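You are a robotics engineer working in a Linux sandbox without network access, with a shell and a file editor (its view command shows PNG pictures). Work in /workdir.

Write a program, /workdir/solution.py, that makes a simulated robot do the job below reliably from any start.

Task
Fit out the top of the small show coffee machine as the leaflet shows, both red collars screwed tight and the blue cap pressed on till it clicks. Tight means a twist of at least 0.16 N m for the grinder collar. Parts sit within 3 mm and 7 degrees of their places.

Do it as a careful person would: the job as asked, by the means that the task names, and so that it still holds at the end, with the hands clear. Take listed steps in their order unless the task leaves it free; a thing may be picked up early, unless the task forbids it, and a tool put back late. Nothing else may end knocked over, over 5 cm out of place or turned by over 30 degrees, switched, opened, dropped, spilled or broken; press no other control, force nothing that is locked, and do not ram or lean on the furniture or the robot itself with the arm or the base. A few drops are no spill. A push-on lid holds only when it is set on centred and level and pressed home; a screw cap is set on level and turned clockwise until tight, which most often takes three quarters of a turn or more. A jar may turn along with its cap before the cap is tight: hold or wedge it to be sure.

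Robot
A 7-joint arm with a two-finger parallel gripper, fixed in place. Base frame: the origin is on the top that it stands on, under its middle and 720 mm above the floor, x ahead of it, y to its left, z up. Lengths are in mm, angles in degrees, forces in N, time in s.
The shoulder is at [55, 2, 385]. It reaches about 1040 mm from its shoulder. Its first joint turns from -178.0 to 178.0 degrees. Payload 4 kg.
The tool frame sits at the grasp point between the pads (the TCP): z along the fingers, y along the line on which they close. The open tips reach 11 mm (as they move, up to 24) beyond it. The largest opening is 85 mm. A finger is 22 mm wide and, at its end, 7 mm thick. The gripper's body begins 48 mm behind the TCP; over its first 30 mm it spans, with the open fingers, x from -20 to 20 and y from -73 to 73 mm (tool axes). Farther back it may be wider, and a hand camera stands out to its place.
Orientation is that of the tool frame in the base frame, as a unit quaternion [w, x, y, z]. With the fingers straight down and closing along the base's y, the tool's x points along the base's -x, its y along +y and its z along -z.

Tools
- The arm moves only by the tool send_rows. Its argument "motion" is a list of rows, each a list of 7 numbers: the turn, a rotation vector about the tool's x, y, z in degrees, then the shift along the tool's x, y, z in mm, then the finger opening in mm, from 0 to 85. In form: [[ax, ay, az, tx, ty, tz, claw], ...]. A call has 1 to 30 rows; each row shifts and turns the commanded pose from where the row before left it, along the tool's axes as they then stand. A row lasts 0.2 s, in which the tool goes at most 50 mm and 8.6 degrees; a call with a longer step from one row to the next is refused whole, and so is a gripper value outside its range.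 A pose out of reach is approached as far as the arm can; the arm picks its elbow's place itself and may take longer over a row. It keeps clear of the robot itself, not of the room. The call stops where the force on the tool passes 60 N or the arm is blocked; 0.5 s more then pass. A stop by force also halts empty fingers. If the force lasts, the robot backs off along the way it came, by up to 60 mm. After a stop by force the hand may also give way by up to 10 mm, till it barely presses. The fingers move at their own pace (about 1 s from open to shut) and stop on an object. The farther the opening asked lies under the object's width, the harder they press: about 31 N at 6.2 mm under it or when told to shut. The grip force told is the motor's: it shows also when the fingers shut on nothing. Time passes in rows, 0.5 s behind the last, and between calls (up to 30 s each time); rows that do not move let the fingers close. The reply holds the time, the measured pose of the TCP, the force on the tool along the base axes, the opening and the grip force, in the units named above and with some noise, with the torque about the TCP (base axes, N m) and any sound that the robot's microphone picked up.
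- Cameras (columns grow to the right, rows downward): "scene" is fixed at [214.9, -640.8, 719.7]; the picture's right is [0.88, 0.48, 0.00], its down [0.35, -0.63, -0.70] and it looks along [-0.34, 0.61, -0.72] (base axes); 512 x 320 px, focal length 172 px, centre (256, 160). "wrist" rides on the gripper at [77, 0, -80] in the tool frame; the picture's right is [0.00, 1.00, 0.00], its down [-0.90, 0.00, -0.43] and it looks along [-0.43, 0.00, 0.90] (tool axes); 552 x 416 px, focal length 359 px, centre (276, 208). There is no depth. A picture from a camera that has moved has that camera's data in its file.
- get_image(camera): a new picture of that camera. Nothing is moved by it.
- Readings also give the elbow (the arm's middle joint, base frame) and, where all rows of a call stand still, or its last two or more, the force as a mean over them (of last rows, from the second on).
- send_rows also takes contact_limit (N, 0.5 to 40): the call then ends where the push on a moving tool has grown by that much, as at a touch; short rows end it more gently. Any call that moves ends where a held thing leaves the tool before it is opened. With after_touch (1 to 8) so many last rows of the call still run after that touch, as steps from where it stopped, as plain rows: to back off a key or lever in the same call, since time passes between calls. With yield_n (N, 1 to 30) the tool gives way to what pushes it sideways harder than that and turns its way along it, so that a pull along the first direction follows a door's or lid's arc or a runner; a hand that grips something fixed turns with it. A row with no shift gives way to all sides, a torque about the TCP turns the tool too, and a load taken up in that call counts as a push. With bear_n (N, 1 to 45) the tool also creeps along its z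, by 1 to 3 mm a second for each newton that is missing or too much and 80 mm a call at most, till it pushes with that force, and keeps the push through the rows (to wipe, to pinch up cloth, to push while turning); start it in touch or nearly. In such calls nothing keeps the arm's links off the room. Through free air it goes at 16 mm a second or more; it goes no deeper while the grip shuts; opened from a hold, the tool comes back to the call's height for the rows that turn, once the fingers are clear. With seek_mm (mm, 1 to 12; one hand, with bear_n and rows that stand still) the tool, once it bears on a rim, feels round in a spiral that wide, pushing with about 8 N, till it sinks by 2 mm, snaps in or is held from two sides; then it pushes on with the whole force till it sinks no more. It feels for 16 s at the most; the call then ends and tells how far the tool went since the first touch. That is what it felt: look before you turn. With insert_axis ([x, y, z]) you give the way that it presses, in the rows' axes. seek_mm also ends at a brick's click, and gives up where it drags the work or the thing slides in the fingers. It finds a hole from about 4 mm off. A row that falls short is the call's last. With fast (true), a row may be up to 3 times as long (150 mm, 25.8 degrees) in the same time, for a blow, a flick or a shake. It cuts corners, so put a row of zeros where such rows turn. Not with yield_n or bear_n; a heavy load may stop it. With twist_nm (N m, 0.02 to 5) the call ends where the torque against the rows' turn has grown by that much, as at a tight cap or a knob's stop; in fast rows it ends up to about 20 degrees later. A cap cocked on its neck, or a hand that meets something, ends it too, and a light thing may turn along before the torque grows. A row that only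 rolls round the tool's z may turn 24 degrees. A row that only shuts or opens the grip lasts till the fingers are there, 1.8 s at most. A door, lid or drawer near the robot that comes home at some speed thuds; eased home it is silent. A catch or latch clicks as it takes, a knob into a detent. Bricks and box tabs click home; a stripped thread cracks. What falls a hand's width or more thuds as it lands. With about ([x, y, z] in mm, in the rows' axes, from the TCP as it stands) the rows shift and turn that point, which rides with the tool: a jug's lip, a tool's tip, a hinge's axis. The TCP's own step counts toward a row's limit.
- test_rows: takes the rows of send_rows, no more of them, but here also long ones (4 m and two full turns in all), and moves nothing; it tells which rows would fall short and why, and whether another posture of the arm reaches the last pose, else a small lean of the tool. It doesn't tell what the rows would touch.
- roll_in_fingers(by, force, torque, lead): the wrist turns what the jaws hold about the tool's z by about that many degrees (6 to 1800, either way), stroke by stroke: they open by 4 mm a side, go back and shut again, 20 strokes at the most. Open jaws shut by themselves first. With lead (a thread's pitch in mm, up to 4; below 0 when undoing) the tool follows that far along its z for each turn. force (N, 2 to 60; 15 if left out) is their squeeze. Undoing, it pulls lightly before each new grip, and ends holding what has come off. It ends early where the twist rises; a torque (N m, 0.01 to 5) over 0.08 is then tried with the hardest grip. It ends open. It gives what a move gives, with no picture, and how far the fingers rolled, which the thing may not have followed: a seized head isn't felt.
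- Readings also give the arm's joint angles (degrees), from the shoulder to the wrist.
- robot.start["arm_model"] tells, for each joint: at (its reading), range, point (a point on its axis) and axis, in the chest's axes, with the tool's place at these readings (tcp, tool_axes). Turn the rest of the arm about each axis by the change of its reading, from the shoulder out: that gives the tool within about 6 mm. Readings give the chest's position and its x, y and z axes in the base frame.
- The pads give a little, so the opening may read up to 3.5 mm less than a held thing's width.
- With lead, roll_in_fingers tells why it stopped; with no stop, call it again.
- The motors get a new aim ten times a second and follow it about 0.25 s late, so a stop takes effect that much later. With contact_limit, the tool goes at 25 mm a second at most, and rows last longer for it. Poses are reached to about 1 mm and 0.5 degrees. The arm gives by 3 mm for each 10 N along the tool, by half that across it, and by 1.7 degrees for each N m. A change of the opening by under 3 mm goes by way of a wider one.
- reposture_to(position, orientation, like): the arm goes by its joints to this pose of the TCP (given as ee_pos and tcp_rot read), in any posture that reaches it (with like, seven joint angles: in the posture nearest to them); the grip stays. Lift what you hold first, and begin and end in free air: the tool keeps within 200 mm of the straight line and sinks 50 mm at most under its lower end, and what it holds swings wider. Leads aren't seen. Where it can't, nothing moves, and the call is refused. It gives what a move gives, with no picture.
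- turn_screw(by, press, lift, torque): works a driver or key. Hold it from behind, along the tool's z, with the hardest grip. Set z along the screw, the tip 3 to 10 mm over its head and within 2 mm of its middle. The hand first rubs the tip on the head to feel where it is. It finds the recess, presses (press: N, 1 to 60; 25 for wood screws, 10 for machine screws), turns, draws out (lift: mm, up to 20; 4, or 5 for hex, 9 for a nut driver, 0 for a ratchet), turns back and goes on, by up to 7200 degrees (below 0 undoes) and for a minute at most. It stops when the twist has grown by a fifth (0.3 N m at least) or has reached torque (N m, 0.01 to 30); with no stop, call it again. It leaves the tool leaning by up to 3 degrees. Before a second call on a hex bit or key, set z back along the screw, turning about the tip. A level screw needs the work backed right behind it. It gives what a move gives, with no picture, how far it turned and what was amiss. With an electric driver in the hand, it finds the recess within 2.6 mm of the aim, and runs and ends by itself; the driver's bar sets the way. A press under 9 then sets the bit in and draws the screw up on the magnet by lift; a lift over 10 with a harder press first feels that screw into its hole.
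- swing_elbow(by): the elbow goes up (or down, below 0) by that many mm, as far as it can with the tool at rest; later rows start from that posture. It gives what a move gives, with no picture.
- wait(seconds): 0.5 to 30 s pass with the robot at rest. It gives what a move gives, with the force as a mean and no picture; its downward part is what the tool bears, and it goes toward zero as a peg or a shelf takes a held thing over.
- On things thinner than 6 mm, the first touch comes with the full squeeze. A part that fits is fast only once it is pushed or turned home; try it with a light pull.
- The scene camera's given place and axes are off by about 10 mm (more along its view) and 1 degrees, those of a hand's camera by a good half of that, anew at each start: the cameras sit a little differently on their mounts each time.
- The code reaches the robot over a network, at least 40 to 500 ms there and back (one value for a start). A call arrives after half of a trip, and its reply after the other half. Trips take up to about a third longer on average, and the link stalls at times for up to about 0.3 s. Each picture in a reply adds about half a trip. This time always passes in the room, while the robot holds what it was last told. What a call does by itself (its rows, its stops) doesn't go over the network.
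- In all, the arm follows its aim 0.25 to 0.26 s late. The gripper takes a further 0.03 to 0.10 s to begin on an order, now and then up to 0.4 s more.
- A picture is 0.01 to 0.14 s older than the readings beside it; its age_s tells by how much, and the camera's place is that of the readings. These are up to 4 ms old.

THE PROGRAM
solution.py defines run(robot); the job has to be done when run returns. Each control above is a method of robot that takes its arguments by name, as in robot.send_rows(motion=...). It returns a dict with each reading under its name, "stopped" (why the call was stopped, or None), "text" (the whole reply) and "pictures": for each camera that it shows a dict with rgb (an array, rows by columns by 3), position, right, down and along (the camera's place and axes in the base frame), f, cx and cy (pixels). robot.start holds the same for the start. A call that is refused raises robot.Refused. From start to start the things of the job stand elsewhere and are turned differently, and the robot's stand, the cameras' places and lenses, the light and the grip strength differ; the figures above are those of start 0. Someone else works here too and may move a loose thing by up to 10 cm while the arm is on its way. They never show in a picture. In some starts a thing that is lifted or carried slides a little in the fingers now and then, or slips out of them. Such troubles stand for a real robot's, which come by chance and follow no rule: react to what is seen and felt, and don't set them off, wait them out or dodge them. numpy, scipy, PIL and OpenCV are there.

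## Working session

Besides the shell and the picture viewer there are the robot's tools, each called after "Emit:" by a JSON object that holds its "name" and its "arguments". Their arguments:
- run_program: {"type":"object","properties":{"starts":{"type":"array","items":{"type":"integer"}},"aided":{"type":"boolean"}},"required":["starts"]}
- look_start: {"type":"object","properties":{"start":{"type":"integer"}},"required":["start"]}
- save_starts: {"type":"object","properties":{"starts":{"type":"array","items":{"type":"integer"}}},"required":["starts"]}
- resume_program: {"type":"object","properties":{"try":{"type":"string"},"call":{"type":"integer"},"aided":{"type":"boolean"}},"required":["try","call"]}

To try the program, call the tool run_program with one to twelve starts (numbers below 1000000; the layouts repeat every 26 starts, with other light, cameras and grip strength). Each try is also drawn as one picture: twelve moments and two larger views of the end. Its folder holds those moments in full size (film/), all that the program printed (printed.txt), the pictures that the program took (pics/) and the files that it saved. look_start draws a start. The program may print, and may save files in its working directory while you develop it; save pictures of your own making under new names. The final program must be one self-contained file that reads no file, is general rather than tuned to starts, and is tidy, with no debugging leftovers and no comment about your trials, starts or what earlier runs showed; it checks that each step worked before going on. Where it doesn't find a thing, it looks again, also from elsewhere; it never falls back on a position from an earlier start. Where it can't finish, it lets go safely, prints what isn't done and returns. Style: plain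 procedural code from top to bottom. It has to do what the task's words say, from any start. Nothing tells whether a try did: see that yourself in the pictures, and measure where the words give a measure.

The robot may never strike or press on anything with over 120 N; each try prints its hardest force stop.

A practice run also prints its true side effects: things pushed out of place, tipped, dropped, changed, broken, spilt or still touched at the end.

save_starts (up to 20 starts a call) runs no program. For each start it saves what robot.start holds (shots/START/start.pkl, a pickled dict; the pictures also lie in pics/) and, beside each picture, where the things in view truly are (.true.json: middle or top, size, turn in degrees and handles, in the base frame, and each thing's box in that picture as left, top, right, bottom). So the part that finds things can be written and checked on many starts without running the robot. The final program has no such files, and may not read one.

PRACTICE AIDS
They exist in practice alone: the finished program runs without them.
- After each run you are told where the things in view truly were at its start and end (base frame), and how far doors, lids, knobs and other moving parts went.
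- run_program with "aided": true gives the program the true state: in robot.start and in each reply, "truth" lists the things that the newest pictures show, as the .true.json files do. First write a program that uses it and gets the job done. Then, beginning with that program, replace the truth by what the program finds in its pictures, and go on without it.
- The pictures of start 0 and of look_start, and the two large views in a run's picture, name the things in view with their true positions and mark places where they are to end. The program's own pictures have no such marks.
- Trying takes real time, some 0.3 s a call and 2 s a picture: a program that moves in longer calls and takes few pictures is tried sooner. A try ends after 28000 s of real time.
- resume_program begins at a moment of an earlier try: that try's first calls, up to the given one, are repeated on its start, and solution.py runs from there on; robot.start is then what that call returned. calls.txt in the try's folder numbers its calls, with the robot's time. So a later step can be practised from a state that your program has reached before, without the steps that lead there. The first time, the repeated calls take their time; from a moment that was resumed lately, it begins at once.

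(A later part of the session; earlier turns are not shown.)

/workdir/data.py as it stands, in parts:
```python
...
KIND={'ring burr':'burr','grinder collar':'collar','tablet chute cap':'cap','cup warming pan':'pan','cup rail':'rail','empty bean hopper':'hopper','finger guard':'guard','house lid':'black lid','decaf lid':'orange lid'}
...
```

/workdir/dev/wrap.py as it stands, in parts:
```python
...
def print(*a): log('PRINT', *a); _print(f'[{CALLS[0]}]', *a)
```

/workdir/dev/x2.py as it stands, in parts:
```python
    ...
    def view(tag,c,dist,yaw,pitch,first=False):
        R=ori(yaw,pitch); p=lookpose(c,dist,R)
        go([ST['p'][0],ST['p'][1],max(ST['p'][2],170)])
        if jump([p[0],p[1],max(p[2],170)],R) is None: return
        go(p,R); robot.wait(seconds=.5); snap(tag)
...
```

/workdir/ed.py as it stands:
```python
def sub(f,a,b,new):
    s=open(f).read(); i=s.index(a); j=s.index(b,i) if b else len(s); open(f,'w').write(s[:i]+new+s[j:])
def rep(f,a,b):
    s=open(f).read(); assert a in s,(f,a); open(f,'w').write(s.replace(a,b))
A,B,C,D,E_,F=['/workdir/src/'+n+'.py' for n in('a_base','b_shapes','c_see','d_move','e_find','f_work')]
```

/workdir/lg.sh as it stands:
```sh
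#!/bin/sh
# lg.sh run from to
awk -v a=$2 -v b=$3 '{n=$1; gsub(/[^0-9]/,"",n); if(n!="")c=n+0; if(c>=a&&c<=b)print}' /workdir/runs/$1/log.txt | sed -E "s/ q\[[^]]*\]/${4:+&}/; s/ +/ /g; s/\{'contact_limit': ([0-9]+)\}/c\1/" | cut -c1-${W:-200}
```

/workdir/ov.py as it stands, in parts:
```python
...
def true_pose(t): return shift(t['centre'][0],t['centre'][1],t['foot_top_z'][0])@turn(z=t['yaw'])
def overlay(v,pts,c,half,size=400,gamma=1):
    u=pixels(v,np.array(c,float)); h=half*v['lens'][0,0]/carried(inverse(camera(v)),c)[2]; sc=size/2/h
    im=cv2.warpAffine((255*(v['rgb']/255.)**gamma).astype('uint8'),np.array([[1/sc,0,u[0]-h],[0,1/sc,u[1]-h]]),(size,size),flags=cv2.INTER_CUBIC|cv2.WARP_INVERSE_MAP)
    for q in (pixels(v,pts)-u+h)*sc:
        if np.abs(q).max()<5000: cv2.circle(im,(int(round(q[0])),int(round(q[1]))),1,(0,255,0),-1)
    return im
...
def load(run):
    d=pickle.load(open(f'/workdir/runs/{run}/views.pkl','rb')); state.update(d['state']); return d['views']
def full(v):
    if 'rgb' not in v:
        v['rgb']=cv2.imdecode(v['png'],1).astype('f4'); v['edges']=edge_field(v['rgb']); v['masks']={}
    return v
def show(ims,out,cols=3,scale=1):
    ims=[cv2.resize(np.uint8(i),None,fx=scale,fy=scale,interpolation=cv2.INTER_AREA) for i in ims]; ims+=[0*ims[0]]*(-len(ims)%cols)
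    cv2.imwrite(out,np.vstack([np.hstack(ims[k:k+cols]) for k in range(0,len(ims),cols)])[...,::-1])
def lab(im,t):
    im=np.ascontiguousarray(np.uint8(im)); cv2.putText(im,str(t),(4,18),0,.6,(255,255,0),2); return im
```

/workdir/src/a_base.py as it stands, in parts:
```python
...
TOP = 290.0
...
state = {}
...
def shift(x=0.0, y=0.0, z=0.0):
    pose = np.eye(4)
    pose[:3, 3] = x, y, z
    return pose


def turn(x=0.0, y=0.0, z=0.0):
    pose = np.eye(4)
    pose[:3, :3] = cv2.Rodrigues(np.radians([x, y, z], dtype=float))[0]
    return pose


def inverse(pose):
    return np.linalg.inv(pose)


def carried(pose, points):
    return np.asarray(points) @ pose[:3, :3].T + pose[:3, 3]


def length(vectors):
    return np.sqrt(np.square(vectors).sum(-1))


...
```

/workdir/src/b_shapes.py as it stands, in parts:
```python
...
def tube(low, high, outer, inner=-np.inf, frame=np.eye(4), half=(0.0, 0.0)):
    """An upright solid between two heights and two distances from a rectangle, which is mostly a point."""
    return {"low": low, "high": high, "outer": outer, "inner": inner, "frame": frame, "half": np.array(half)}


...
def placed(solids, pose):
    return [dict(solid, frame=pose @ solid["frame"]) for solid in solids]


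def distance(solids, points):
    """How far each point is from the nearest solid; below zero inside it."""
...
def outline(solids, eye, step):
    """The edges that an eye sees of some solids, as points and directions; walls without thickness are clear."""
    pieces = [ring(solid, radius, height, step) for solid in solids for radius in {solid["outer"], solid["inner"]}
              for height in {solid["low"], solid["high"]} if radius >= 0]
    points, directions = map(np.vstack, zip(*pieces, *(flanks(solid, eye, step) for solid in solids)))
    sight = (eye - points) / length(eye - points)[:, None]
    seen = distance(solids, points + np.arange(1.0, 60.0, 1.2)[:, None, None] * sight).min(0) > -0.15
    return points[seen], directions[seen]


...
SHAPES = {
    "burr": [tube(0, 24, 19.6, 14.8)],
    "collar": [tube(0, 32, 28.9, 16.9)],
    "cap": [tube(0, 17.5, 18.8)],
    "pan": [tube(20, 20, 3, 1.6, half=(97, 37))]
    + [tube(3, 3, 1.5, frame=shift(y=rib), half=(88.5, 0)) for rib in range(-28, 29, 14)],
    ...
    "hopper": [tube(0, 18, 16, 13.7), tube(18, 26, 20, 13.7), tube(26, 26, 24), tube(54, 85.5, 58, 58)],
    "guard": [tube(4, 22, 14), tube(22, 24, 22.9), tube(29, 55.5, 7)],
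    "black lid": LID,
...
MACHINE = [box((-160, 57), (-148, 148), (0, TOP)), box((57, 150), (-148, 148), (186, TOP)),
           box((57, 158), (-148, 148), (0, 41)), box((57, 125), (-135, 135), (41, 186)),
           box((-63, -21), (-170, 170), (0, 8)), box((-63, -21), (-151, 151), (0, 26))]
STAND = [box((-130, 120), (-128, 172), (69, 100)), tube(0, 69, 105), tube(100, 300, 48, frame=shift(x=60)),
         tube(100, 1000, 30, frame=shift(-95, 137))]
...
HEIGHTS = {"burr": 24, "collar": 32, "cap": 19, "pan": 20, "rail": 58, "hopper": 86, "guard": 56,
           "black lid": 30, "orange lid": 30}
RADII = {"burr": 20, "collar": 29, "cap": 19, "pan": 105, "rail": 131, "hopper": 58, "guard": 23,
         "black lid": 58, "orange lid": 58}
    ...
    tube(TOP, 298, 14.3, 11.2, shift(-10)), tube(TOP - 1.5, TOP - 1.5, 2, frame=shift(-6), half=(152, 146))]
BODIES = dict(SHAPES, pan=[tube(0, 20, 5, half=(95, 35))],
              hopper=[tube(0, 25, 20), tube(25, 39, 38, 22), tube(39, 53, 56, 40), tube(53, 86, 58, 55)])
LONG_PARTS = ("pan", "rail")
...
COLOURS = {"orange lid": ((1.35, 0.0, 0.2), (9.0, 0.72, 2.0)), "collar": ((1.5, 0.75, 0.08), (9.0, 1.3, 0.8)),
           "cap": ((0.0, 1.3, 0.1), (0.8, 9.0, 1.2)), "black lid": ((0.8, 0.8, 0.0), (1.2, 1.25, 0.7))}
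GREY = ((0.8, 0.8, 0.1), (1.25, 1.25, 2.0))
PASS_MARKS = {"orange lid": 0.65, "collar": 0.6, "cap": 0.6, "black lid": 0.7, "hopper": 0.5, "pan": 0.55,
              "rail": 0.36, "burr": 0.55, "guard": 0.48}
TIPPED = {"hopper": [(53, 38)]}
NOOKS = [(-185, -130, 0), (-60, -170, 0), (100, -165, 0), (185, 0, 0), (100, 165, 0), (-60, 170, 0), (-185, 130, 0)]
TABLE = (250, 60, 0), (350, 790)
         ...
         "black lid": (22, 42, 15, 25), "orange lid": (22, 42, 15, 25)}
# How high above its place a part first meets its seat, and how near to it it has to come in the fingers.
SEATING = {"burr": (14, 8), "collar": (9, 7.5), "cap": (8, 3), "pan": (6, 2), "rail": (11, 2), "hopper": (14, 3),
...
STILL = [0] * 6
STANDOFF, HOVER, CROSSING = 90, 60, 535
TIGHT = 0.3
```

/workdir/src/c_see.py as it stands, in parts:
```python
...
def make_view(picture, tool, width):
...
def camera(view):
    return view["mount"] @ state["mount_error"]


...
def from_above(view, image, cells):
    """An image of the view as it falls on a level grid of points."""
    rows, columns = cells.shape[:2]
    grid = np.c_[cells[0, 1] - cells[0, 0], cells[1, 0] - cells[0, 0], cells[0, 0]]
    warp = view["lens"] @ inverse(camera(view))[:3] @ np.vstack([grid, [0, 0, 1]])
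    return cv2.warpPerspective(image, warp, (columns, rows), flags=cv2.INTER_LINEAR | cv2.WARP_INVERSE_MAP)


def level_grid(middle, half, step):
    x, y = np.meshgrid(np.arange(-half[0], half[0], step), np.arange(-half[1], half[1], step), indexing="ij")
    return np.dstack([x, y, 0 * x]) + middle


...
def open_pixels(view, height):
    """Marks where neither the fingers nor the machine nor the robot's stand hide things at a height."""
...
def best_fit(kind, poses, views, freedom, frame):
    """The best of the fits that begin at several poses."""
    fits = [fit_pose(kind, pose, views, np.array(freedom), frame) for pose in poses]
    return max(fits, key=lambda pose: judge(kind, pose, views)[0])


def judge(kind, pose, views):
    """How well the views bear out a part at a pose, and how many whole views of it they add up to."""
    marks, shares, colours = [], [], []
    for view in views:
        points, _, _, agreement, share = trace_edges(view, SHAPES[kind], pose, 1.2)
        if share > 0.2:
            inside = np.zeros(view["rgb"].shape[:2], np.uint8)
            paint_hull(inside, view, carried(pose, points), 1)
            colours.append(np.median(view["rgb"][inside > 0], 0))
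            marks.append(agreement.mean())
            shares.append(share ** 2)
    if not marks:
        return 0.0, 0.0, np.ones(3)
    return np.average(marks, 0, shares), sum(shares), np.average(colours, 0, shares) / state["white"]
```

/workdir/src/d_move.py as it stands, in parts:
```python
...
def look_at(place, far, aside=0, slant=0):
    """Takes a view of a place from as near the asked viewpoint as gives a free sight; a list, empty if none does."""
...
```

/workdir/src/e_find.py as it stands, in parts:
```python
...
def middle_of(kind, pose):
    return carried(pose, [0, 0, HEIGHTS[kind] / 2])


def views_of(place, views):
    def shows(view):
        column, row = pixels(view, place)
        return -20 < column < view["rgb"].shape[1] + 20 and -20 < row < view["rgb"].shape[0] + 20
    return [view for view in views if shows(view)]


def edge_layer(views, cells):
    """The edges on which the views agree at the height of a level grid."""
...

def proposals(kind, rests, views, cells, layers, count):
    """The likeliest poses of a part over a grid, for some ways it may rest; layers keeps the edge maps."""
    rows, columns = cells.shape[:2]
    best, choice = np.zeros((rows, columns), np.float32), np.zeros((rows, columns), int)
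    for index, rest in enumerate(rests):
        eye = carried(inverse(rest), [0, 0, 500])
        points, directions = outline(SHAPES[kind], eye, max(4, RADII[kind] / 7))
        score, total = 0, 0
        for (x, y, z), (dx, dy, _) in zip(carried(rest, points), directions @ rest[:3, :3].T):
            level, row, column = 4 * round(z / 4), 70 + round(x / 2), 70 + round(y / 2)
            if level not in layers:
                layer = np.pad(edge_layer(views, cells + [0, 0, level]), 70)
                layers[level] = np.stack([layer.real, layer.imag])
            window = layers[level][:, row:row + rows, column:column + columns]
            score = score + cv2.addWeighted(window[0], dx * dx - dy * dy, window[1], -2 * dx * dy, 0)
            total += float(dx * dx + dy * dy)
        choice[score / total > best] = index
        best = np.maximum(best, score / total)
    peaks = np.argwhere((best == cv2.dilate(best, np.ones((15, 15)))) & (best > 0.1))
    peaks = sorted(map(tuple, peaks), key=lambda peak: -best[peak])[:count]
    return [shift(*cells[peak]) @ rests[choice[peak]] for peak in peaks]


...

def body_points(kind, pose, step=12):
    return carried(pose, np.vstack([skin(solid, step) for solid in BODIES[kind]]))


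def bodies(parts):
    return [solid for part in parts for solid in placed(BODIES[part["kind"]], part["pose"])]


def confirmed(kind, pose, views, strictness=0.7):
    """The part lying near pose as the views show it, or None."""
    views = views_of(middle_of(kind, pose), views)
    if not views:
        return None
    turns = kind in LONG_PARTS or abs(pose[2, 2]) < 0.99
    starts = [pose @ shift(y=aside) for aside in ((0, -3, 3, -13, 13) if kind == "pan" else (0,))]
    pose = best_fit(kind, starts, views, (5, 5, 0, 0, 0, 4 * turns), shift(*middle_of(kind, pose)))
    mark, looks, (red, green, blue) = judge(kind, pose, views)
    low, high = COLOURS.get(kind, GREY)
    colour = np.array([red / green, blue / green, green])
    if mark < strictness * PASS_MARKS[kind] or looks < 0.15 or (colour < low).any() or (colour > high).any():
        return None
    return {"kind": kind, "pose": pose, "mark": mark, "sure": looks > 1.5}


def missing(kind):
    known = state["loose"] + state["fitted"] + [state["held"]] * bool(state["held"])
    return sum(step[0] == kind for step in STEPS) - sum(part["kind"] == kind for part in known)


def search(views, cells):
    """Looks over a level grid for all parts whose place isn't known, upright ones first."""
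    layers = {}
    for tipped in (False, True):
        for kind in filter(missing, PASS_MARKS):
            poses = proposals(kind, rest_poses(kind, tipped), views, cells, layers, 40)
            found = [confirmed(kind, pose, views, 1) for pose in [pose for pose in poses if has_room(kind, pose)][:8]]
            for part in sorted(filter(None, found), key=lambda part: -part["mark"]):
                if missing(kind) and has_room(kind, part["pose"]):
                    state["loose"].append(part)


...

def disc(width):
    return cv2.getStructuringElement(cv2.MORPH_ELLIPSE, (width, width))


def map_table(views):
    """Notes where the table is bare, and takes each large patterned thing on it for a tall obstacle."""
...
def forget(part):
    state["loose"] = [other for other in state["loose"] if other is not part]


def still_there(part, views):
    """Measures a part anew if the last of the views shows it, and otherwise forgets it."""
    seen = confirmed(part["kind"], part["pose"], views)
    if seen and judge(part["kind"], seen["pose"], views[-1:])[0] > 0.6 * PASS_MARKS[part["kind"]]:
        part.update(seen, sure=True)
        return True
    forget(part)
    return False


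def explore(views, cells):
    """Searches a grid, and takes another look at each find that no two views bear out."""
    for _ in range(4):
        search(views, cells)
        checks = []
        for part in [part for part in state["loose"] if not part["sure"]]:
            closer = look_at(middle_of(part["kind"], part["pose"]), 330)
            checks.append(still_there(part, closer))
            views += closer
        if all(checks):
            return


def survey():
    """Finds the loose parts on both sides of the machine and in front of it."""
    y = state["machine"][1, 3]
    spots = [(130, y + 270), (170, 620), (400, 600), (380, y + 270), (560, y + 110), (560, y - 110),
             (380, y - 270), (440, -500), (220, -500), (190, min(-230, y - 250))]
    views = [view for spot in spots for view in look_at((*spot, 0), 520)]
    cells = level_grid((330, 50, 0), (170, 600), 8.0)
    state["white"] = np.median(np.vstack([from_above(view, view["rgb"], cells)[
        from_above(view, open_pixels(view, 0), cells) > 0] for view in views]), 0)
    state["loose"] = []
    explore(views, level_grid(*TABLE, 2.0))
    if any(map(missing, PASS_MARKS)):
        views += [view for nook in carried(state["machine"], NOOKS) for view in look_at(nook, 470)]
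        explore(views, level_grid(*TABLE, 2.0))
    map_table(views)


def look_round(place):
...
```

```bash
cd /workdir && export OMP_NUM_THREADS=1 OPENBLAS_NUM_THREADS=1 && sed -n 474,479p runs/020_start50/calls.txt | cut -c1-300; W=150 ./lg.sh 020_start50 507 514 q; W=150 ./lg.sh 020_start42 608 613 q; ls runs/020_start50/film | head -20; python3 - <<'EOF'
import cv2,glob,numpy as np
fs=sorted(glob.glob('/workdir/runs/020_start50/film/*'))
ims=[cv2.imread(f) for f in fs[7:9]]; print(ims[0].shape)
cv2.imwrite('/workdir/pics/a.png',np.hstack([cv2.resize(i,(700,int(700*i.shape[0]/i.shape[1]))) for i in ims]))
EOF
```

```text
474 1149.1 s get_image
475 1151.8 s send_rows
476 1154.4 s send_rows
477 1156.9 s send_rows
478 1159.9 s send_rows
479 1162.6 s send_rows
 .507 1220s t/put_on/find/survey/look_at/travel/reposture repo0 p[ 176.6 -226.7 342.5] F[0.6 1. 0.2] tz-0.01 w85.4 q[-56 -2 10 121 -2 62 -8] 
 .508 1222s put_on/find/survey/look_at/travel send5 p[ 154.1 -190.2 299.4] F[ 0. -0.2 0.1] tz-0.01 w85.4 q[-58 6 13 124 -6 64 -12] 
 .510 1225s put_on/find/survey/look_at/travel send8 p[ 210.2 -154.5 313.8] F[0.1 0.1 0.9] tz-0.02 w85.4 q[-44 -1 1 127 1 60 -29] 
 .511 1228s put_on/find/survey/look_at/travel send8 p[ 259.9 -103.5 336.7] F[0.1 0.4 0.5] tz-0.01 w85.4 q[-29 -8 -9 128 6 58 -42] 
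 .512 1230s put_on/find/survey/look_at/travel send7 p[288.8 -43.4 364.4] F[-0.5 -0.9 -0.1] tz0.01 w85.4 q[-22 -17 -18 129 6 56 -44] 
 .513 1233s t/put_on/find/survey/look_at/travel/reposture repo0 p[289.9 -43.9 365.4] F[ 1. -0.3 0.6] tz-0.03 w85.4 q[ 10 -16 4 129 15 58 -58] 
 .608 1217s put_on/find/survey/look_at/travel send9 p[ 210.2 -265.2 415.3] F[0.8 0.6 0.4] tz0.0 w85.2 q[-35 -12 20 117 7 60 -8] 
 .610 1222s find/survey/explore/look_at/travel send8 p[ 55.8 -301. 365.7] F[0.1 0.8 0. ] tz0.02 w85.2 q[-28 -21 45 129 28 49 -32] 
[610 1222s] REFUSED reposture_to it found no way there; nothing moved
 .611 1225s find/survey/explore/look_at/travel send7 p[ -76.1 -260.7 320.5] F[-0.1 0. -0.1] tz-0.03 w85.2 q[-33 -32 54 141 54 48 -65] 
 .612 1231s /find/survey/explore/look_at/travel/reposture repo0 p[ -75.3 -261.2 323.2] F[ 0.1 1. -0.6] tz0.0 w85.2 q[-107 -12 8 140 5 27 -6] 
00_0s.png
01_39s.png
02_86s.png
03_142s.png
04_203s.png
05_320s.png
06_507s.png
07_856s.png
08_1002s.png
09_1173s.png
10_1443s.png
11_1671s.png
(400, 640, 3)
```

View /workdir/pics/a.png

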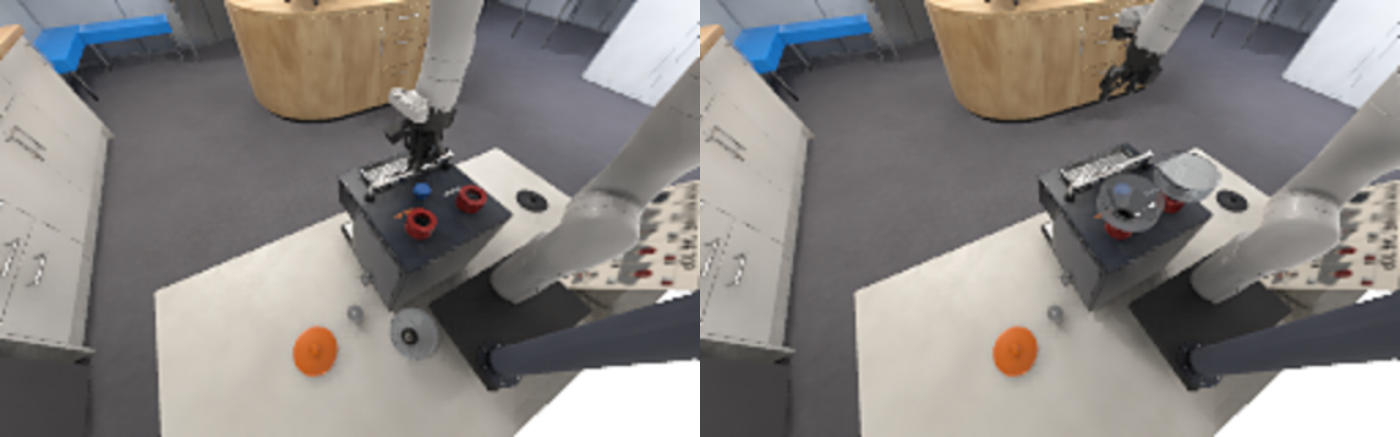

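```bash
cd /workdir && mkdir -p bak && cp -r src bak/src_020 && python3 - <<'EOF'
from ed import *
# ---- shapes
rep(B,'np.arange(1.0, 60.0, 1.2)','np.arange(0.0, 60.0, 1.2)')
rep(B,'"guard": [tube(4, 22, 14), tube(22, 24, 22.9), tube(29, 55.5, 7)],','"guard": [tube(22, 24, 22.9), tube(29, 55.5, 7)],')
rep(B,'BODIES = dict(SHAPES, pan=[tube(0, 20, 5, half=(95, 35))],','BODIES = dict(SHAPES, pan=[tube(0, 20, 5, half=(95, 35))], guard=[tube(0, 22, 12)] + SHAPES["guard"],')
rep(B,'TIPPED = {"hopper": [(53, 38)]}\n','''# The rims, as radius and height, on which a tilted part can touch the table, and the tilts at which to look for it.
RIMS = {"pan": [(40, 0), (40, 20)], "rail": [(13, 0), (13, 14), (6, 54)], "hopper": [(16, 0), (56.5, 54), (58, 86)],
        "guard": [(9, 0), (23, 23), (7, 56)], "black lid": [(54, 0), (58, 8), (11, 30)],
        "orange lid": [(54, 0), (58, 8), (11, 30)]}
UPRIGHT = {kind: (0,) for kind in SHAPES}
AT_REST = dict(UPRIGHT, burr=(0, 90), collar=(0, 90, 180), cap=(0, 90, 180), rail=(0, 100), hopper=(0, 53),
               guard=(0, 57, 72, 116))
ANY_TILT = {kind: (10, 20) if kind in LONG_PARTS else range(15, 180, 15) for kind in SHAPES}
''')
rep(B,'# How high above its place a part first meets','''# Further holds, for standing a fallen part up again: the height at which the pads cross it, and the hand's lean.
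RIGHTING = {"burr": [(17, 50), (16, 65), (13, 85)], "collar": [(20, 50), (18, 65), (17, 85), (11, 114)],
            "cap": [(14, 50), (14, 65), (11, 85), (5, 114)], "guard": [(41, 58), (41, 66), (41, 74), (46, 92), (48, 108)]}
# How high above its place a part first meets''')
rep(B,'STANDOFF, HOVER, CROSSING = 90, 60, 535','STANDOFF, HOVER, CROSSING, FLATTEST = 90, 60, 535, 66')
# ---- finding
sub(E_,'def proposals','def body_points','''def proposals(kind, rests, views, cells, layers):
    """The likeliest poses of a part over a grid, for some ways it may rest; layers keeps the edge maps."""
    rows, columns = cells.shape[:2]
    best, choice = np.zeros((rows, columns), np.float32), np.zeros((rows, columns), int)
    for index, rest in enumerate(rests):
        eye = carried(inverse(rest), [0, 0, 500])
        points, directions = outline(SHAPES[kind], eye, max(4, RADII[kind] / 7))
        score, total = 0, 0
        for (x, y, z), (dx, dy, _) in zip(carried(rest, points), directions @ rest[:3, :3].T):
            level, row, column = 4 * round(z / 4), 70 + round(x / 2), 70 + round(y / 2)
            if level not in layers:
                layer = np.pad(edge_layer(views, cells + [0, 0, level]), 70)
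                layers[level] = np.stack([layer.real, layer.imag])
            window = layers[level][:, row:row + rows, column:column + columns]
            score = score + cv2.addWeighted(window[0], dx * dx - dy * dy, window[1], -2 * dx * dy, 0)
            total += float(dx * dx + dy * dy)
        choice[score / total > best] = index
        best = np.maximum(best, score / total)
    peaks = (best == cv2.dilate(best, np.ones((15, 15)))) & (best > 0.08)
    order = np.argsort(-best[peaks] * np.where(distance(state["clutter"], cells[peaks] + [0, 0, 20]) < 0, 0.4, 1))
    poses = [shift(*cell) @ rests[index] for cell, index in zip(cells[peaks][order[:60]], choice[peaks][order])]
    return [pose for pose in poses if has_room(kind, pose)][:8]


def resting(kind, pose):
    """A turned part, shifted so that it touches a level surface with its middle over the origin."""
    half, upright = HEIGHTS[kind] / 2, pose[2, 2]
    rims = RIMS.get(kind, [(RADII[kind], 0), (RADII[kind], HEIGHTS[kind])])
    height = max((half - z) * upright + radius * length(pose[2, :2]) for radius, z in rims)
    return shift(z=height) @ pose @ shift(z=-half)


def rest_poses(kind, tilts):
    poses = []
    for tilt in tilts:
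        step = 3 if kind in LONG_PARTS else 9 if tilt % 180 else 180
        poses += [resting(kind, turn(z=yaw) @ turn(x=tilt)) for yaw in range(0, 360 if tilt % 180 else 180, step)]
    return poses


''')
sub(E_,'def confirmed','def missing','''def measured(kind, pose, views):
    """The part near pose as the views show it; its mark is over 1 where they bear it out."""
    views = views_of(middle_of(kind, pose), views)
    if not views:
        return {"kind": kind, "pose": pose, "mark": 0, "looks": 0}
    freedom = (5, 5, 2, 3, 3, 4) if abs(pose[2, 2]) < 0.999 else (5, 5, 0, 0, 0, 4 * (kind in LONG_PARTS))
    starts = [pose @ shift(y=aside) for aside in ((0, -3, 3, -13, 13) if kind == "pan" else (0,))]
    pose = best_fit(kind, starts, views, freedom, shift(*middle_of(kind, pose)))
    mark, looks, (red, green, blue) = judge(kind, pose, views)
    low, high = COLOURS.get(kind, GREY)
    colour = np.array([red / green, blue / green, green])
    fits = (colour > low).all() and (colour < high).all()
    return {"kind": kind, "pose": pose, "mark": fits * mark / PASS_MARKS[kind], "looks": looks}


''')
sub(E_,'def search','def disc','''def search(kinds, tilts, views, cells, looks):
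    """Looks over a level grid for missing parts and notes those that enough views bear out; gives the others."""
    layers, hints = {}, []
    for kind in filter(missing, kinds):
        poses = proposals(kind, rest_poses(kind, tilts[kind]), views, cells, layers) if views else []
        for part in sorted((measured(kind, pose, views) for pose in poses), key=lambda part: -part["mark"]):
            if missing(kind) and has_room(kind, part["pose"]):
                (state["loose"] if part["mark"] > 1 and part["looks"] > looks else hints).append(part)
    return sorted(hints, key=lambda part: -part["mark"])


def has_room(kind, pose):
    """Whether a part could be at pose without being inside something known."""
    others = state["loose"] + state["fitted"]
    fixed = placed(MACHINE[:3], state["machine"]) + STAND
    apart = all(length(middle_of(kind, pose) - middle_of(other["kind"], other["pose"])) > 33 for other in others)
    return apart and distance(bodies(others) + fixed, body_points(kind, pose)).min() > -6


''')
sub(E_,'def still_there','','''def still_there(part, views):
    """Measures a part anew if the last of the views shows it, and otherwise forgets it."""
    seen = measured(part["kind"], part["pose"], views)
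    if seen["mark"] > 0.8 and judge(part["kind"], seen["pose"], views[-1:])[0] > 0.7 * PASS_MARKS[part["kind"]]:
        part.update(seen)
        return True
    forget(part)
    return False


def explore(tilts, views, cells):
    """Searches a grid, and takes a close look at the places where the views only hint at a missing part."""
    visited = []
    for hint in search(PASS_MARKS, tilts, views, cells, 1.5):
        kind, middle = hint["kind"], middle_of(hint["kind"], hint["pose"])
        if missing(kind) and hint["mark"] > 0.3 and visited.count(kind) < 4 and has_room(kind, hint["pose"]):
            visited.append(kind)
            closer = look_at(middle, 310, -30) + look_at(middle, 310, 30, 20)
            for ways in (AT_REST, ANY_TILT):
                search([kind], ways, closer, level_grid([*middle[:2], cells[0, 0, 2]], [RADII[kind] + 50] * 2, 2.0), 0.8)


def look_over(middle, half):
    """Looks afresh at the loose parts on a level patch."""
    views = look_at(middle, 220 + half, -30) + look_at(middle, 220 + half, 30, 20)
    for part in state["loose"]:
        seen = measured(part["kind"], part["pose"], views)
        if seen["looks"] > 0.8 and seen["mark"] < 0.6:
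            forget(part)
    explore(AT_REST, views, level_grid(middle, (half, half), 2.0))


def survey():
    """Finds the loose parts: beside and in front of the machine, and if need be close by it and on its top."""
    y = state["machine"][1, 3]
    spots = [(130, y + 270), (170, 620), (400, 600), (380, y + 270), (560, y + 110), (560, y - 110),
             (380, y - 270), (440, -500), (220, -500), (190, min(-230, y - 250))]
    views = [view for spot in spots for view in look_at((*spot, 0), 520)]
    cells = level_grid((330, 50, 0), (170, 600), 8.0)
    state["white"] = np.median(np.vstack([from_above(view, view["rgb"], cells)[
        from_above(view, open_pixels(view, 0), cells) > 0] for view in views]), 0)
    state["loose"] = []
    map_table(views)
    explore(UPRIGHT, views, level_grid(*TABLE, 2.0))
    if any(map(missing, PASS_MARKS)):
        views += [view for nook in carried(state["machine"], NOOKS) for view in look_at(nook, 470)]
        explore(AT_REST, views, level_grid(*TABLE, 2.0))
    if any(map(missing, PASS_MARKS)):
        look_over(carried(state["machine"], [0, 0, TOP]), 150)
    map_table(views)


def find(kind):
    """The loose parts of a kind; looks where a part was lost, then all over, if one is missing."""
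    place, top = state.pop("lost_at", None), carried(state["machine"], [0, 0, TOP])
    if place is not None and place[2] > TOP and length(place - top) < 280:
        look_over(top, 150)
    if place is not None and any(map(missing, PASS_MARKS)):
        look_over(place * [1, 1, 0], 260)
    if missing(kind):
        survey()
    parts = [part for part in state["loose"] if part["kind"] == kind]
    if not parts:
        raise RuntimeError(f"no loose {kind} was found")
    return parts
''')
EOF
cat > t_find.py <<'EOF'
from ov import *
cal=pickle.load(open('cal.pkl','rb')); lay=pickle.load(open('layouts.pkl','rb'))
def one(s):
    if isinstance(s,int):
        state['mount_error'],state['machine']=cal[s]; L=s
        V=[make_view(x['pic'],x['tool'],x['width']) for x in survey(s) if x['tag']=='survey']
    else:
        V=[full(v) for v in load(s) if 'survey' in v['who']][:10]; L=int(s.split('start')[1])%26
    t0=time.time(); state.update(loose=[],fitted=[],held=None,clutter=[]); cells=level_grid(*TABLE,2.)
    px=np.vstack([from_above(v,v['rgb'],cells)[80:280:3,::3][from_above(v,open_pixels(v,0),cells)[80:280:3,::3]>0] for v in V]); state['white']=np.median(px,0)
    map_table(V); H=search(PASS_MARKS,UPRIGHT,V,cells,1.5); o=[]; E={}
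    D=lambda p:min(length(middle_of(p['kind'],p['pose'])-t['centre']) for t in lay[L][1] if KIND.get(t['name'])==p['kind'])
    for p in state['loose']:
        E.setdefault(p['kind'],[]).append((D(p),p['mark']))
        if D(p)>3: o.append(f"BAD {p['kind']} {p['pose'][:2,3].round()} d{D(p):.0f} m{p['mark']:.2f}")
    for k in PASS_MARKS:
        if missing(k): o.append(f"{k}x{missing(k)} hints "+' '.join(f"(d{D(p):.0f} m{p['mark']:.2f})" for p in [p for p in H if p['kind']==k][:3]))
    if o: print(s,'; '.join(o),round(time.time()-t0),flush=True)
    return E
if __name__=='__main__':
    from multiprocessing import Pool
    R=Pool(2).map(one,eval(sys.argv[1])+[d[5:] for p in sys.argv[2:] for d in sorted(glob.glob(f'runs/{p}*'))],1)
    for k in PASS_MARKS: e=np.array([x for r in R for x in r.get(k,[]) if x[0]<8]); print(k,len(e),e[:,0].mean().round(2),e[:,0].max().round(1),e[:,1].min().round(2),end='; ')
EOF
export OMP_NUM_THREADS=1 OPENBLAS_NUM_THREADS=1; time python3 t_find.py "[3,4,13,14,22,24,25]" 018 020
```

```text
3 BAD burr [ 259. -327.] d228 m1.53; hopperx1 hints (d1 m1.72) (d192 m0.79) (d310 m0.45); panx1 hints (d1 m1.51) (d637 m1.09) (d264 m0.52); burrx1 hints (d1 m1.82) (d110 m0.77) (d272 m0.52); guardx2 hints (d1 m1.66) (d127 m1.23) (d520 m0.61) 11
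4 BAD burr [180. 320.] d161 m1.40; hopperx2 hints (d1 m1.55) (d0 m1.48) (d161 m0.67); panx1 hints (d1 m1.65) (d595 m0.62) (d590 m0.54); burrx1 hints (d134 m1.55) (d1 m1.47) (d0 m1.42); guardx2 hints (d142 m1.42) (d2 m1.11) (d332 m0.90) 11
14 BAD burr [ 92. 292.] d223 m1.29; hopperx1 hints (d1 m1.60) (d224 m0.67) (d40 m0.30); guardx1 hints (d533 m0.67) (d485 m0.60) (d451 m0.53) 15
13 hopperx1 hints (d143 m0.86) (d444 m0.62) (d218 m0.24) 16
24 BAD guard [ 84. 291.] d158 m1.28; hopperx1 hints (d0 m1.43) (d303 m0.60) (d579 m0.31) 14
018_start10 hopperx1 hints (d0 m1.62) (d397 m0.71) (d339 m0.60); guardx1 hints (d281 m1.46) (d428 m0.60) (d385 m0.60) 16
018_start6 hopperx1 hints (d1 m1.57) (d307 m0.55) (d416 m0.46) 15
018_start5 guardx1 hints (d848 m0.57) (d819 m0.50) (d153 m0.40) 16
018_start7 hopperx1 hints (d1 m1.67) (d187 m0.70) (d459 m0.64) 15
020_start37 hopperx1 hints (d1 m1.59) (d213 m0.29) (d209 m0.28) 15
020_start40 hopperx1 hints (d0 m1.67) (d223 m0.70) (d199 m0.27) 16
020_start47 burrx1 hints (d0 m1.33) (d697 m0.41) (d483 m0.40) 16
020_start49 hopperx1 hints (d0 m1.73) (d294 m0.61) (d517 m0.33) 14
020_start50 hopperx1 hints (d1 m1.49) (d303 m0.60) (d316 m0.44); guardx1 hints (d160 m1.45) (d246 m0.62) (d163 m0.39) 14
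orange lid 27 0.74 1.7 1.51; collar 54 0.74 1.6 1.41; cap 27 1.09 2.9 1.54; black lid 27 0.79 1.3 1.38; hopper 41 0.71 1.7 1.53; pan 25 1.07 2.2 1.33; rail 27 0.98 2.1 1.33; burr 48 0.77 1.9 1.3; guard 45 0.84 2.0 1.18; 
real	3m31.942s
user	6m40.298s
sys	0m7.093s
```

```bash
cd /workdir && python3 - <<'EOF'
from ed import *
sub(E_,'def search','def has_room','''def search(kinds, tilts, views, cells):
    """Looks over a level grid for missing parts and notes those that the views bear out; gives the mere hints."""
    layers, hints = {}, []
    for kind in filter(missing, kinds):
        poses = proposals(kind, rest_poses(kind, tilts[kind]), views, cells, layers) if views else []
        for part in sorted((measured(kind, pose, views) for pose in poses), key=lambda part: -part["mark"]):
            if missing(kind) and has_room(kind, part["pose"]):
                (state["loose"] if part["mark"] > 1 and part["looks"] > 0.15 else hints).append(part)
    return sorted(hints, key=lambda part: -part["mark"])


''')
rep(E_,'part.update(seen)\n','part.update(seen, looks=part["looks"] + 2)\n')
sub(E_,'def explore','def look_over','''def explore(tilts, views, cells):
    """Searches a grid; looks again at finds that no two views bear out, and closely at hints of a missing part."""
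    for _ in range(3):
        hints, checks = search(PASS_MARKS, tilts, views, cells), []
        for part in [part for part in state["loose"] if part["looks"] < 1.5]:
            closer = look_at(middle_of(part["kind"], part["pose"]), 330)
            checks.append(still_there(part, closer))
            views += closer
        if all(checks):
            break
    for hint in hints[:5]:
        kind, middle = hint["kind"], middle_of(hint["kind"], hint["pose"])
        if missing(kind) and hint["mark"] > 0.3 and has_room(kind, hint["pose"]):
            closer = look_at(middle, 310, -30) + look_at(middle, 310, 30, 20)
            for ways in (AT_REST, ANY_TILT):
                search([kind], ways, closer, level_grid([*middle[:2], cells[0, 0, 2]], [RADII[kind] + 50] * 2, 2.0))


''')
EOF
sed -i 's/,cells,1.5)/,cells)/; s/m{p\[.mark.\]:.2f}")$/m{p["mark"]:.2f} l{p["looks"]:.1f}")/' t_find.py; sed -i "s/m{p\[\"mark\"\]:.2f} l{p\[\"looks\"\]:.1f}/m{p['mark']:.2f} l{p['looks']:.1f}/" t_find.py
cat > t_loc.py <<'EOF'
from ov import *
# t_loc.py run from to kind tier  : search with the views of some calls
r,a,b,kind,tier=sys.argv[1:6]; V=[full(v) for v in load(r) if int(a)<=v['call']<=int(b)]
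T={(t['name'],tuple(t['centre'])):t for v in V for t in v['truth'] or [] if t['name'] in KIND}.values()
state.update(held=None,fitted=[],loose=[dict(kind=KIND[t['name']],pose=true_pose(t)) for t in T if KIND[t['name']]!=kind and not t['tilt']])
cells=level_grid(*(eval(sys.argv[6]) if len(sys.argv)>6 else TABLE),2.); t0=time.time()
P=proposals(kind,rest_poses(kind,eval(tier)[kind]),V,cells,{}); M=[measured(kind,p,V) for p in P]; print(len(V),'views',round(time.time()-t0,1),'s',[(t['centre'],t['tilt']) for t in T if KIND[t['name']]==kind])
for m in M[:5]: print('  ',middle_of(kind,m['pose']).round(1),'tilt %.0f'%np.degrees(np.arccos(np.clip(m['pose'][2,2],-1,1))),'mark %.2f looks %.1f'%(m['mark'],m['looks']),[round(float(judge(kind,m['pose'],[v])[0]),2) for v in views_of(middle_of(kind,m['pose']),V)])
EOF
export OMP_NUM_THREADS=1 OPENBLAS_NUM_THREADS=1; (python3 t_loc.py 020_start50 483 528 guard AT_REST;  python3 t_loc.py 020_start50 442 446 guard AT_REST "(208,390,0),(260,260)"; python3 t_loc.py 020_start47 153 162 burr ANY_TILT "(260,140,290),(70,70)") > /tmp/o1 & python3 t_loc.py 020_start42 498 506 guard AT_REST "(400,-230,0),(260,260)"; python3 t_loc.py 019_start5 20 85 guard UPRIGHT; wait; cat /tmp/o1
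```

```text
2 views 0.9 s [([449.0, -186.0, 18.0], 116)]
   [ 294.1 -376.1   23.4] tilt 74 mark 1.01 looks 2.0 [0.46, 0.51]
   [ 278.2 -371.9   23.5] tilt 75 mark 1.02 looks 2.0 [0.5, 0.48]
   [ 546.4 -145.9   18.4] tilt 112 mark 1.34 looks 2.0 [0.55, 0.74]
   [ 555.  -349.7   23.3] tilt 70 mark 1.26 looks 2.0 [0.59, 0.62]
   [ 555.2 -408.2   23.3] tilt 70 mark 1.43 looks 1.8 [0.65, 0.74]
18 views 1.2 s [([416.0, -531.0, 28.0], 0), ([529.0, 80.0, 28.0], 0)]
   [ 416.2 -531.2   28. ] tilt 0 mark 1.65 looks 3.0 [0.0, 0.76, 0.85, 0.76, 0.0]
   [528.8  80.4  28. ] tilt 0 mark 1.55 looks 3.1 [0.73, 0.67, 0.68, 0.0, 0.62, 0.0, 0.0, 0.84]
   [468.2 180.3  28. ] tilt 0 mark 0.35 looks 3.8 [0.15, 0.12, 0.24, 0.0, 0.0, 0.0, 0.0, 0.17]
   [529.2 674.   28. ] tilt 0 mark 0.28 looks 1.8 [0.09, 0.17]
   [ 270.6 -481.7   28. ] tilt 0 mark 0.41 looks 4.2 [0.0, 0.28, 0.16, 0.11, 0.22, 0.35]
17 views 6.2 s [([267.0, 358.0, 28.0], 0), ([347.0, -25.0, 28.0], 0)]
   [267.  357.4  28. ] tilt 0 mark 1.39 looks 6.1 [0.69, 0.7, 0.79, 0.54, 0.0, 0.0, 0.0, 0.0, 0.0, 0.0, 0.71, 0.57, 0.76]
   [  35.7 -177.5   22.6] tilt 70 mark 0.81 looks 3.0 [0.0, 0.56, 0.3, 0.3, 0.0]
   [ 195.7 -600.8   23.3] tilt 81 mark 1.69 looks 2.0 [0.82, 0.8]
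   [ 559.1 -357.8   23.7] tilt 72 mark 1.07 looks 2.4 [0.22, 0.78, 0.36, 0.27, 0.0, 0.0]
   [ 238.5 -601.3   23.3] tilt 79 mark 1.56 looks 2.0 [0.75, 0.74]
2 views 0.8 s [([267.0, 358.0, 28.0], 0)]
   [267.1 357.6  28. ] tilt 0 mark 1.36 looks 2.0 [0.68, 0.62]
   [151.5 473.8  23.1] tilt 77 mark 0.00 looks 2.0 [0.48, 0.42]
   [169.6 468.2  23.2] tilt 75 mark 0.00 looks 2.0 [0.35, 0.32]
   [232.4 352.2  23.3] tilt 70 mark 0.82 looks 2.0 [0.4, 0.38]
   [278.6 322.3  18.1] tilt 116 mark 0.84 looks 2.0 [0.45, 0.35]
2 views 0.9 s [([237.0, -22.0, 302.0], 0), ([265.0, 142.0, 310.0], 32)]
   [267.1 146.9 305.8] tilt 165 mark 1.50 looks 2.0 [0.73, 0.93]
   [261.6 178.4 311. ] tilt 74 mark 0.69 looks 2.0 [0.29, 0.47]
   [214.6 179.8 312.5] tilt 75 mark 0.72 looks 2.0 [-0.02, 0.81]
   [233.  122.1 311.9] tilt 71 mark 0.35 looks 2.0 [0.26, 0.13]
   [265.9 118.7 311. ] tilt 76 mark 0.49 looks 2.0 [0.27, 0.27]
```

```bash
cd /workdir && python3 - <<'EOF'
from ed import *
sub(E_,'        eye = carried(inverse(rest), [0, 0, 500])','    peaks = (best ==','''        points, directions = outline(SHAPES[kind], carried(inverse(rest), [0, 0, 500]), max(4, RADII[kind] / 7))
        directions = (directions @ rest[:3, :3].T)[:, :2]
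        sums, totals = np.zeros((2, rows, columns), np.float32), np.full((2, 1, 1), 0.01, np.float32)
        for (x, y, z), (dx, dy), group in zip(carried(rest, points), directions, crosswise(directions)):
            level, row, column = 4 * round(z / 4), 70 + round(x / 2), 70 + round(y / 2)
            if level not in layers:
                layer = np.pad(edge_layer(views, cells + [0, 0, level]), 70)
                layers[level] = np.stack([layer.real, layer.imag])
            window = layers[level][:, row:row + rows, column:column + columns]
            sums[group] += cv2.addWeighted(window[0], dx * dx - dy * dy, window[1], -2 * dx * dy, 0)
            totals[group] += dx * dx + dy * dy
        score = (sums / totals).min(0)
        choice[score > best] = index
        best = np.maximum(best, score)
''')
rep(C,'def judge(kind','''def crosswise(directions):
    """1 for edges that run across the main direction of an outline, else 0; a mere line can't match both groups."""
    doubled = (directions @ [1, 1j]) ** 2
    return ((doubled * doubled.sum().conjugate()).real < 0).astype(int)


def judge(kind''')
rep(C,'points, _, _, agreement, share = trace_edges','points, _, across, agreement, share = trace_edges')
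rep(C,'''            marks.append(agreement.mean())
''','''            groups = crosswise(across) * (kind not in LONG_PARTS)
            marks.append(min((np.bincount(groups, agreement) + agreement.mean()) / (np.bincount(groups) + 1)))
''')
EOF
export OMP_NUM_THREADS=1 OPENBLAS_NUM_THREADS=1; (python3 t_loc.py 020_start50 483 528 guard AT_REST; python3 t_loc.py 020_start47 153 162 burr ANY_TILT "(260,140,290),(70,70)") > /tmp/o1 & python3 t_loc.py 020_start42 498 506 guard AT_REST "(400,-230,0),(260,260)"; python3 t_loc.py 020_start42 507 570 guard AT_REST; wait; cat /tmp/o1; python3 - <<'EOF'
from ov import *
V=[full(v) for v in load('020_start50') if 483<=v['call']<=528]; P=shift(347,-25.5); ims=[]
for v in views_of(middle_of('guard',P),V):
    m=judge('guard',P,[v])
    if m[1]: ims.append(lab(overlay(v,carried(P,outline(SHAPES['guard'],carried(inverse(P),camera(v)[:3,3]),8)[0]),middle_of('guard',P),50,250,.7),'%.2f %.2f'%m[:2]))
show(ims,'pics/a.png',6)
EOF
```

```text
2 views 0.9 s [([449.0, -186.0, 18.0], 116)]
   [ 440.5 -191.7   28. ] tilt 0 mark 0.63 looks 2.0 [0.37, 0.24]
   [ 237.3 -426.8   28. ] tilt 0 mark 0.24 looks 2.0 [0.11, 0.12]
   [ 291.6 -121.8   22.8] tilt 56 mark 0.38 looks 1.7 [0.15, 0.21]
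   [ 259.7 -385.4   22.6] tilt 56 mark 0.31 looks 2.0 [0.15, 0.14]
   [ 308.8 -410.4   28. ] tilt 0 mark 0.33 looks 2.0 [0.15, 0.16]
21 views 6.3 s [([449.0, -186.0, 18.0], 116), ([276.0, 367.0, 28.0], 0)]
   [276.5 366.5  28. ] tilt 0 mark 1.51 looks 10.6 [0.71, 0.82, 0.73, 0.54, 0.0, 0.0, 0.0, 0.0, 0.7, 0.57, 0.71, 0.73, 0.86, 0.79, 0.86]
   [  3.1 797.   23.3] tilt 71 mark 1.57 looks 1.0 [0.75]
   [ 182.7 -696.6   23.5] tilt 70 mark 0.61 looks 2.0 [0.51, 0.08]
   [-48.8 185.2  23.5] tilt 72 mark 0.20 looks 1.4 [0.16, 0.0, 0.0, 0.06]
   [143.1 795.9  22.9] tilt 72 mark 0.70 looks 2.0 [0.06, 0.61]
17 views 5.9 s [([267.0, 358.0, 28.0], 0), ([347.0, -25.0, 28.0], 0)]
   [267.  357.4  28. ] tilt 0 mark 1.20 looks 6.1 [0.65, 0.66, 0.74, 0.4, 0.0, 0.0, 0.0, 0.0, 0.0, 0.0, 0.66, 0.33, 0.74]
   [  28.2 -135.9   19. ] tilt 118 mark 0.58 looks 2.2 [0.29, 0.35, -0.1, 0.0]
   [  29.7 -180.3   22.1] tilt 72 mark 0.54 looks 3.0 [0.0, 0.47, 0.18, 0.13, 0.0]
   [ 180.6 -601.2   23.5] tilt 80 mark 0.64 looks 2.0 [0.7, -0.09]
   [109.2 188.6  23. ] tilt 73 mark 0.26 looks 2.1 [0.12, -0.03, 0.0, 0.0, 0.0, 0.0, 0.15]
2 views 1.0 s [([237.0, -22.0, 302.0], 0), ([265.0, 142.0, 310.0], 32)]
   [266.9 146.7 305.9] tilt 165 mark 1.27 looks 2.0 [0.58, 0.82]
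   [266.2 117.5 311.8] tilt 74 mark 0.39 looks 2.0 [0.29, 0.14]
   [241.  120.1 310.7] tilt 28 mark 0.83 looks 2.0 [0.39, 0.53]
   [212.5  88.  312.1] tilt 75 mark -0.12 looks 2.0 [-0.07, -0.06]
   [232.1 173.4 309.9] tilt 90 mark 0.01 looks 2.0 [0.01, -0.0]
```

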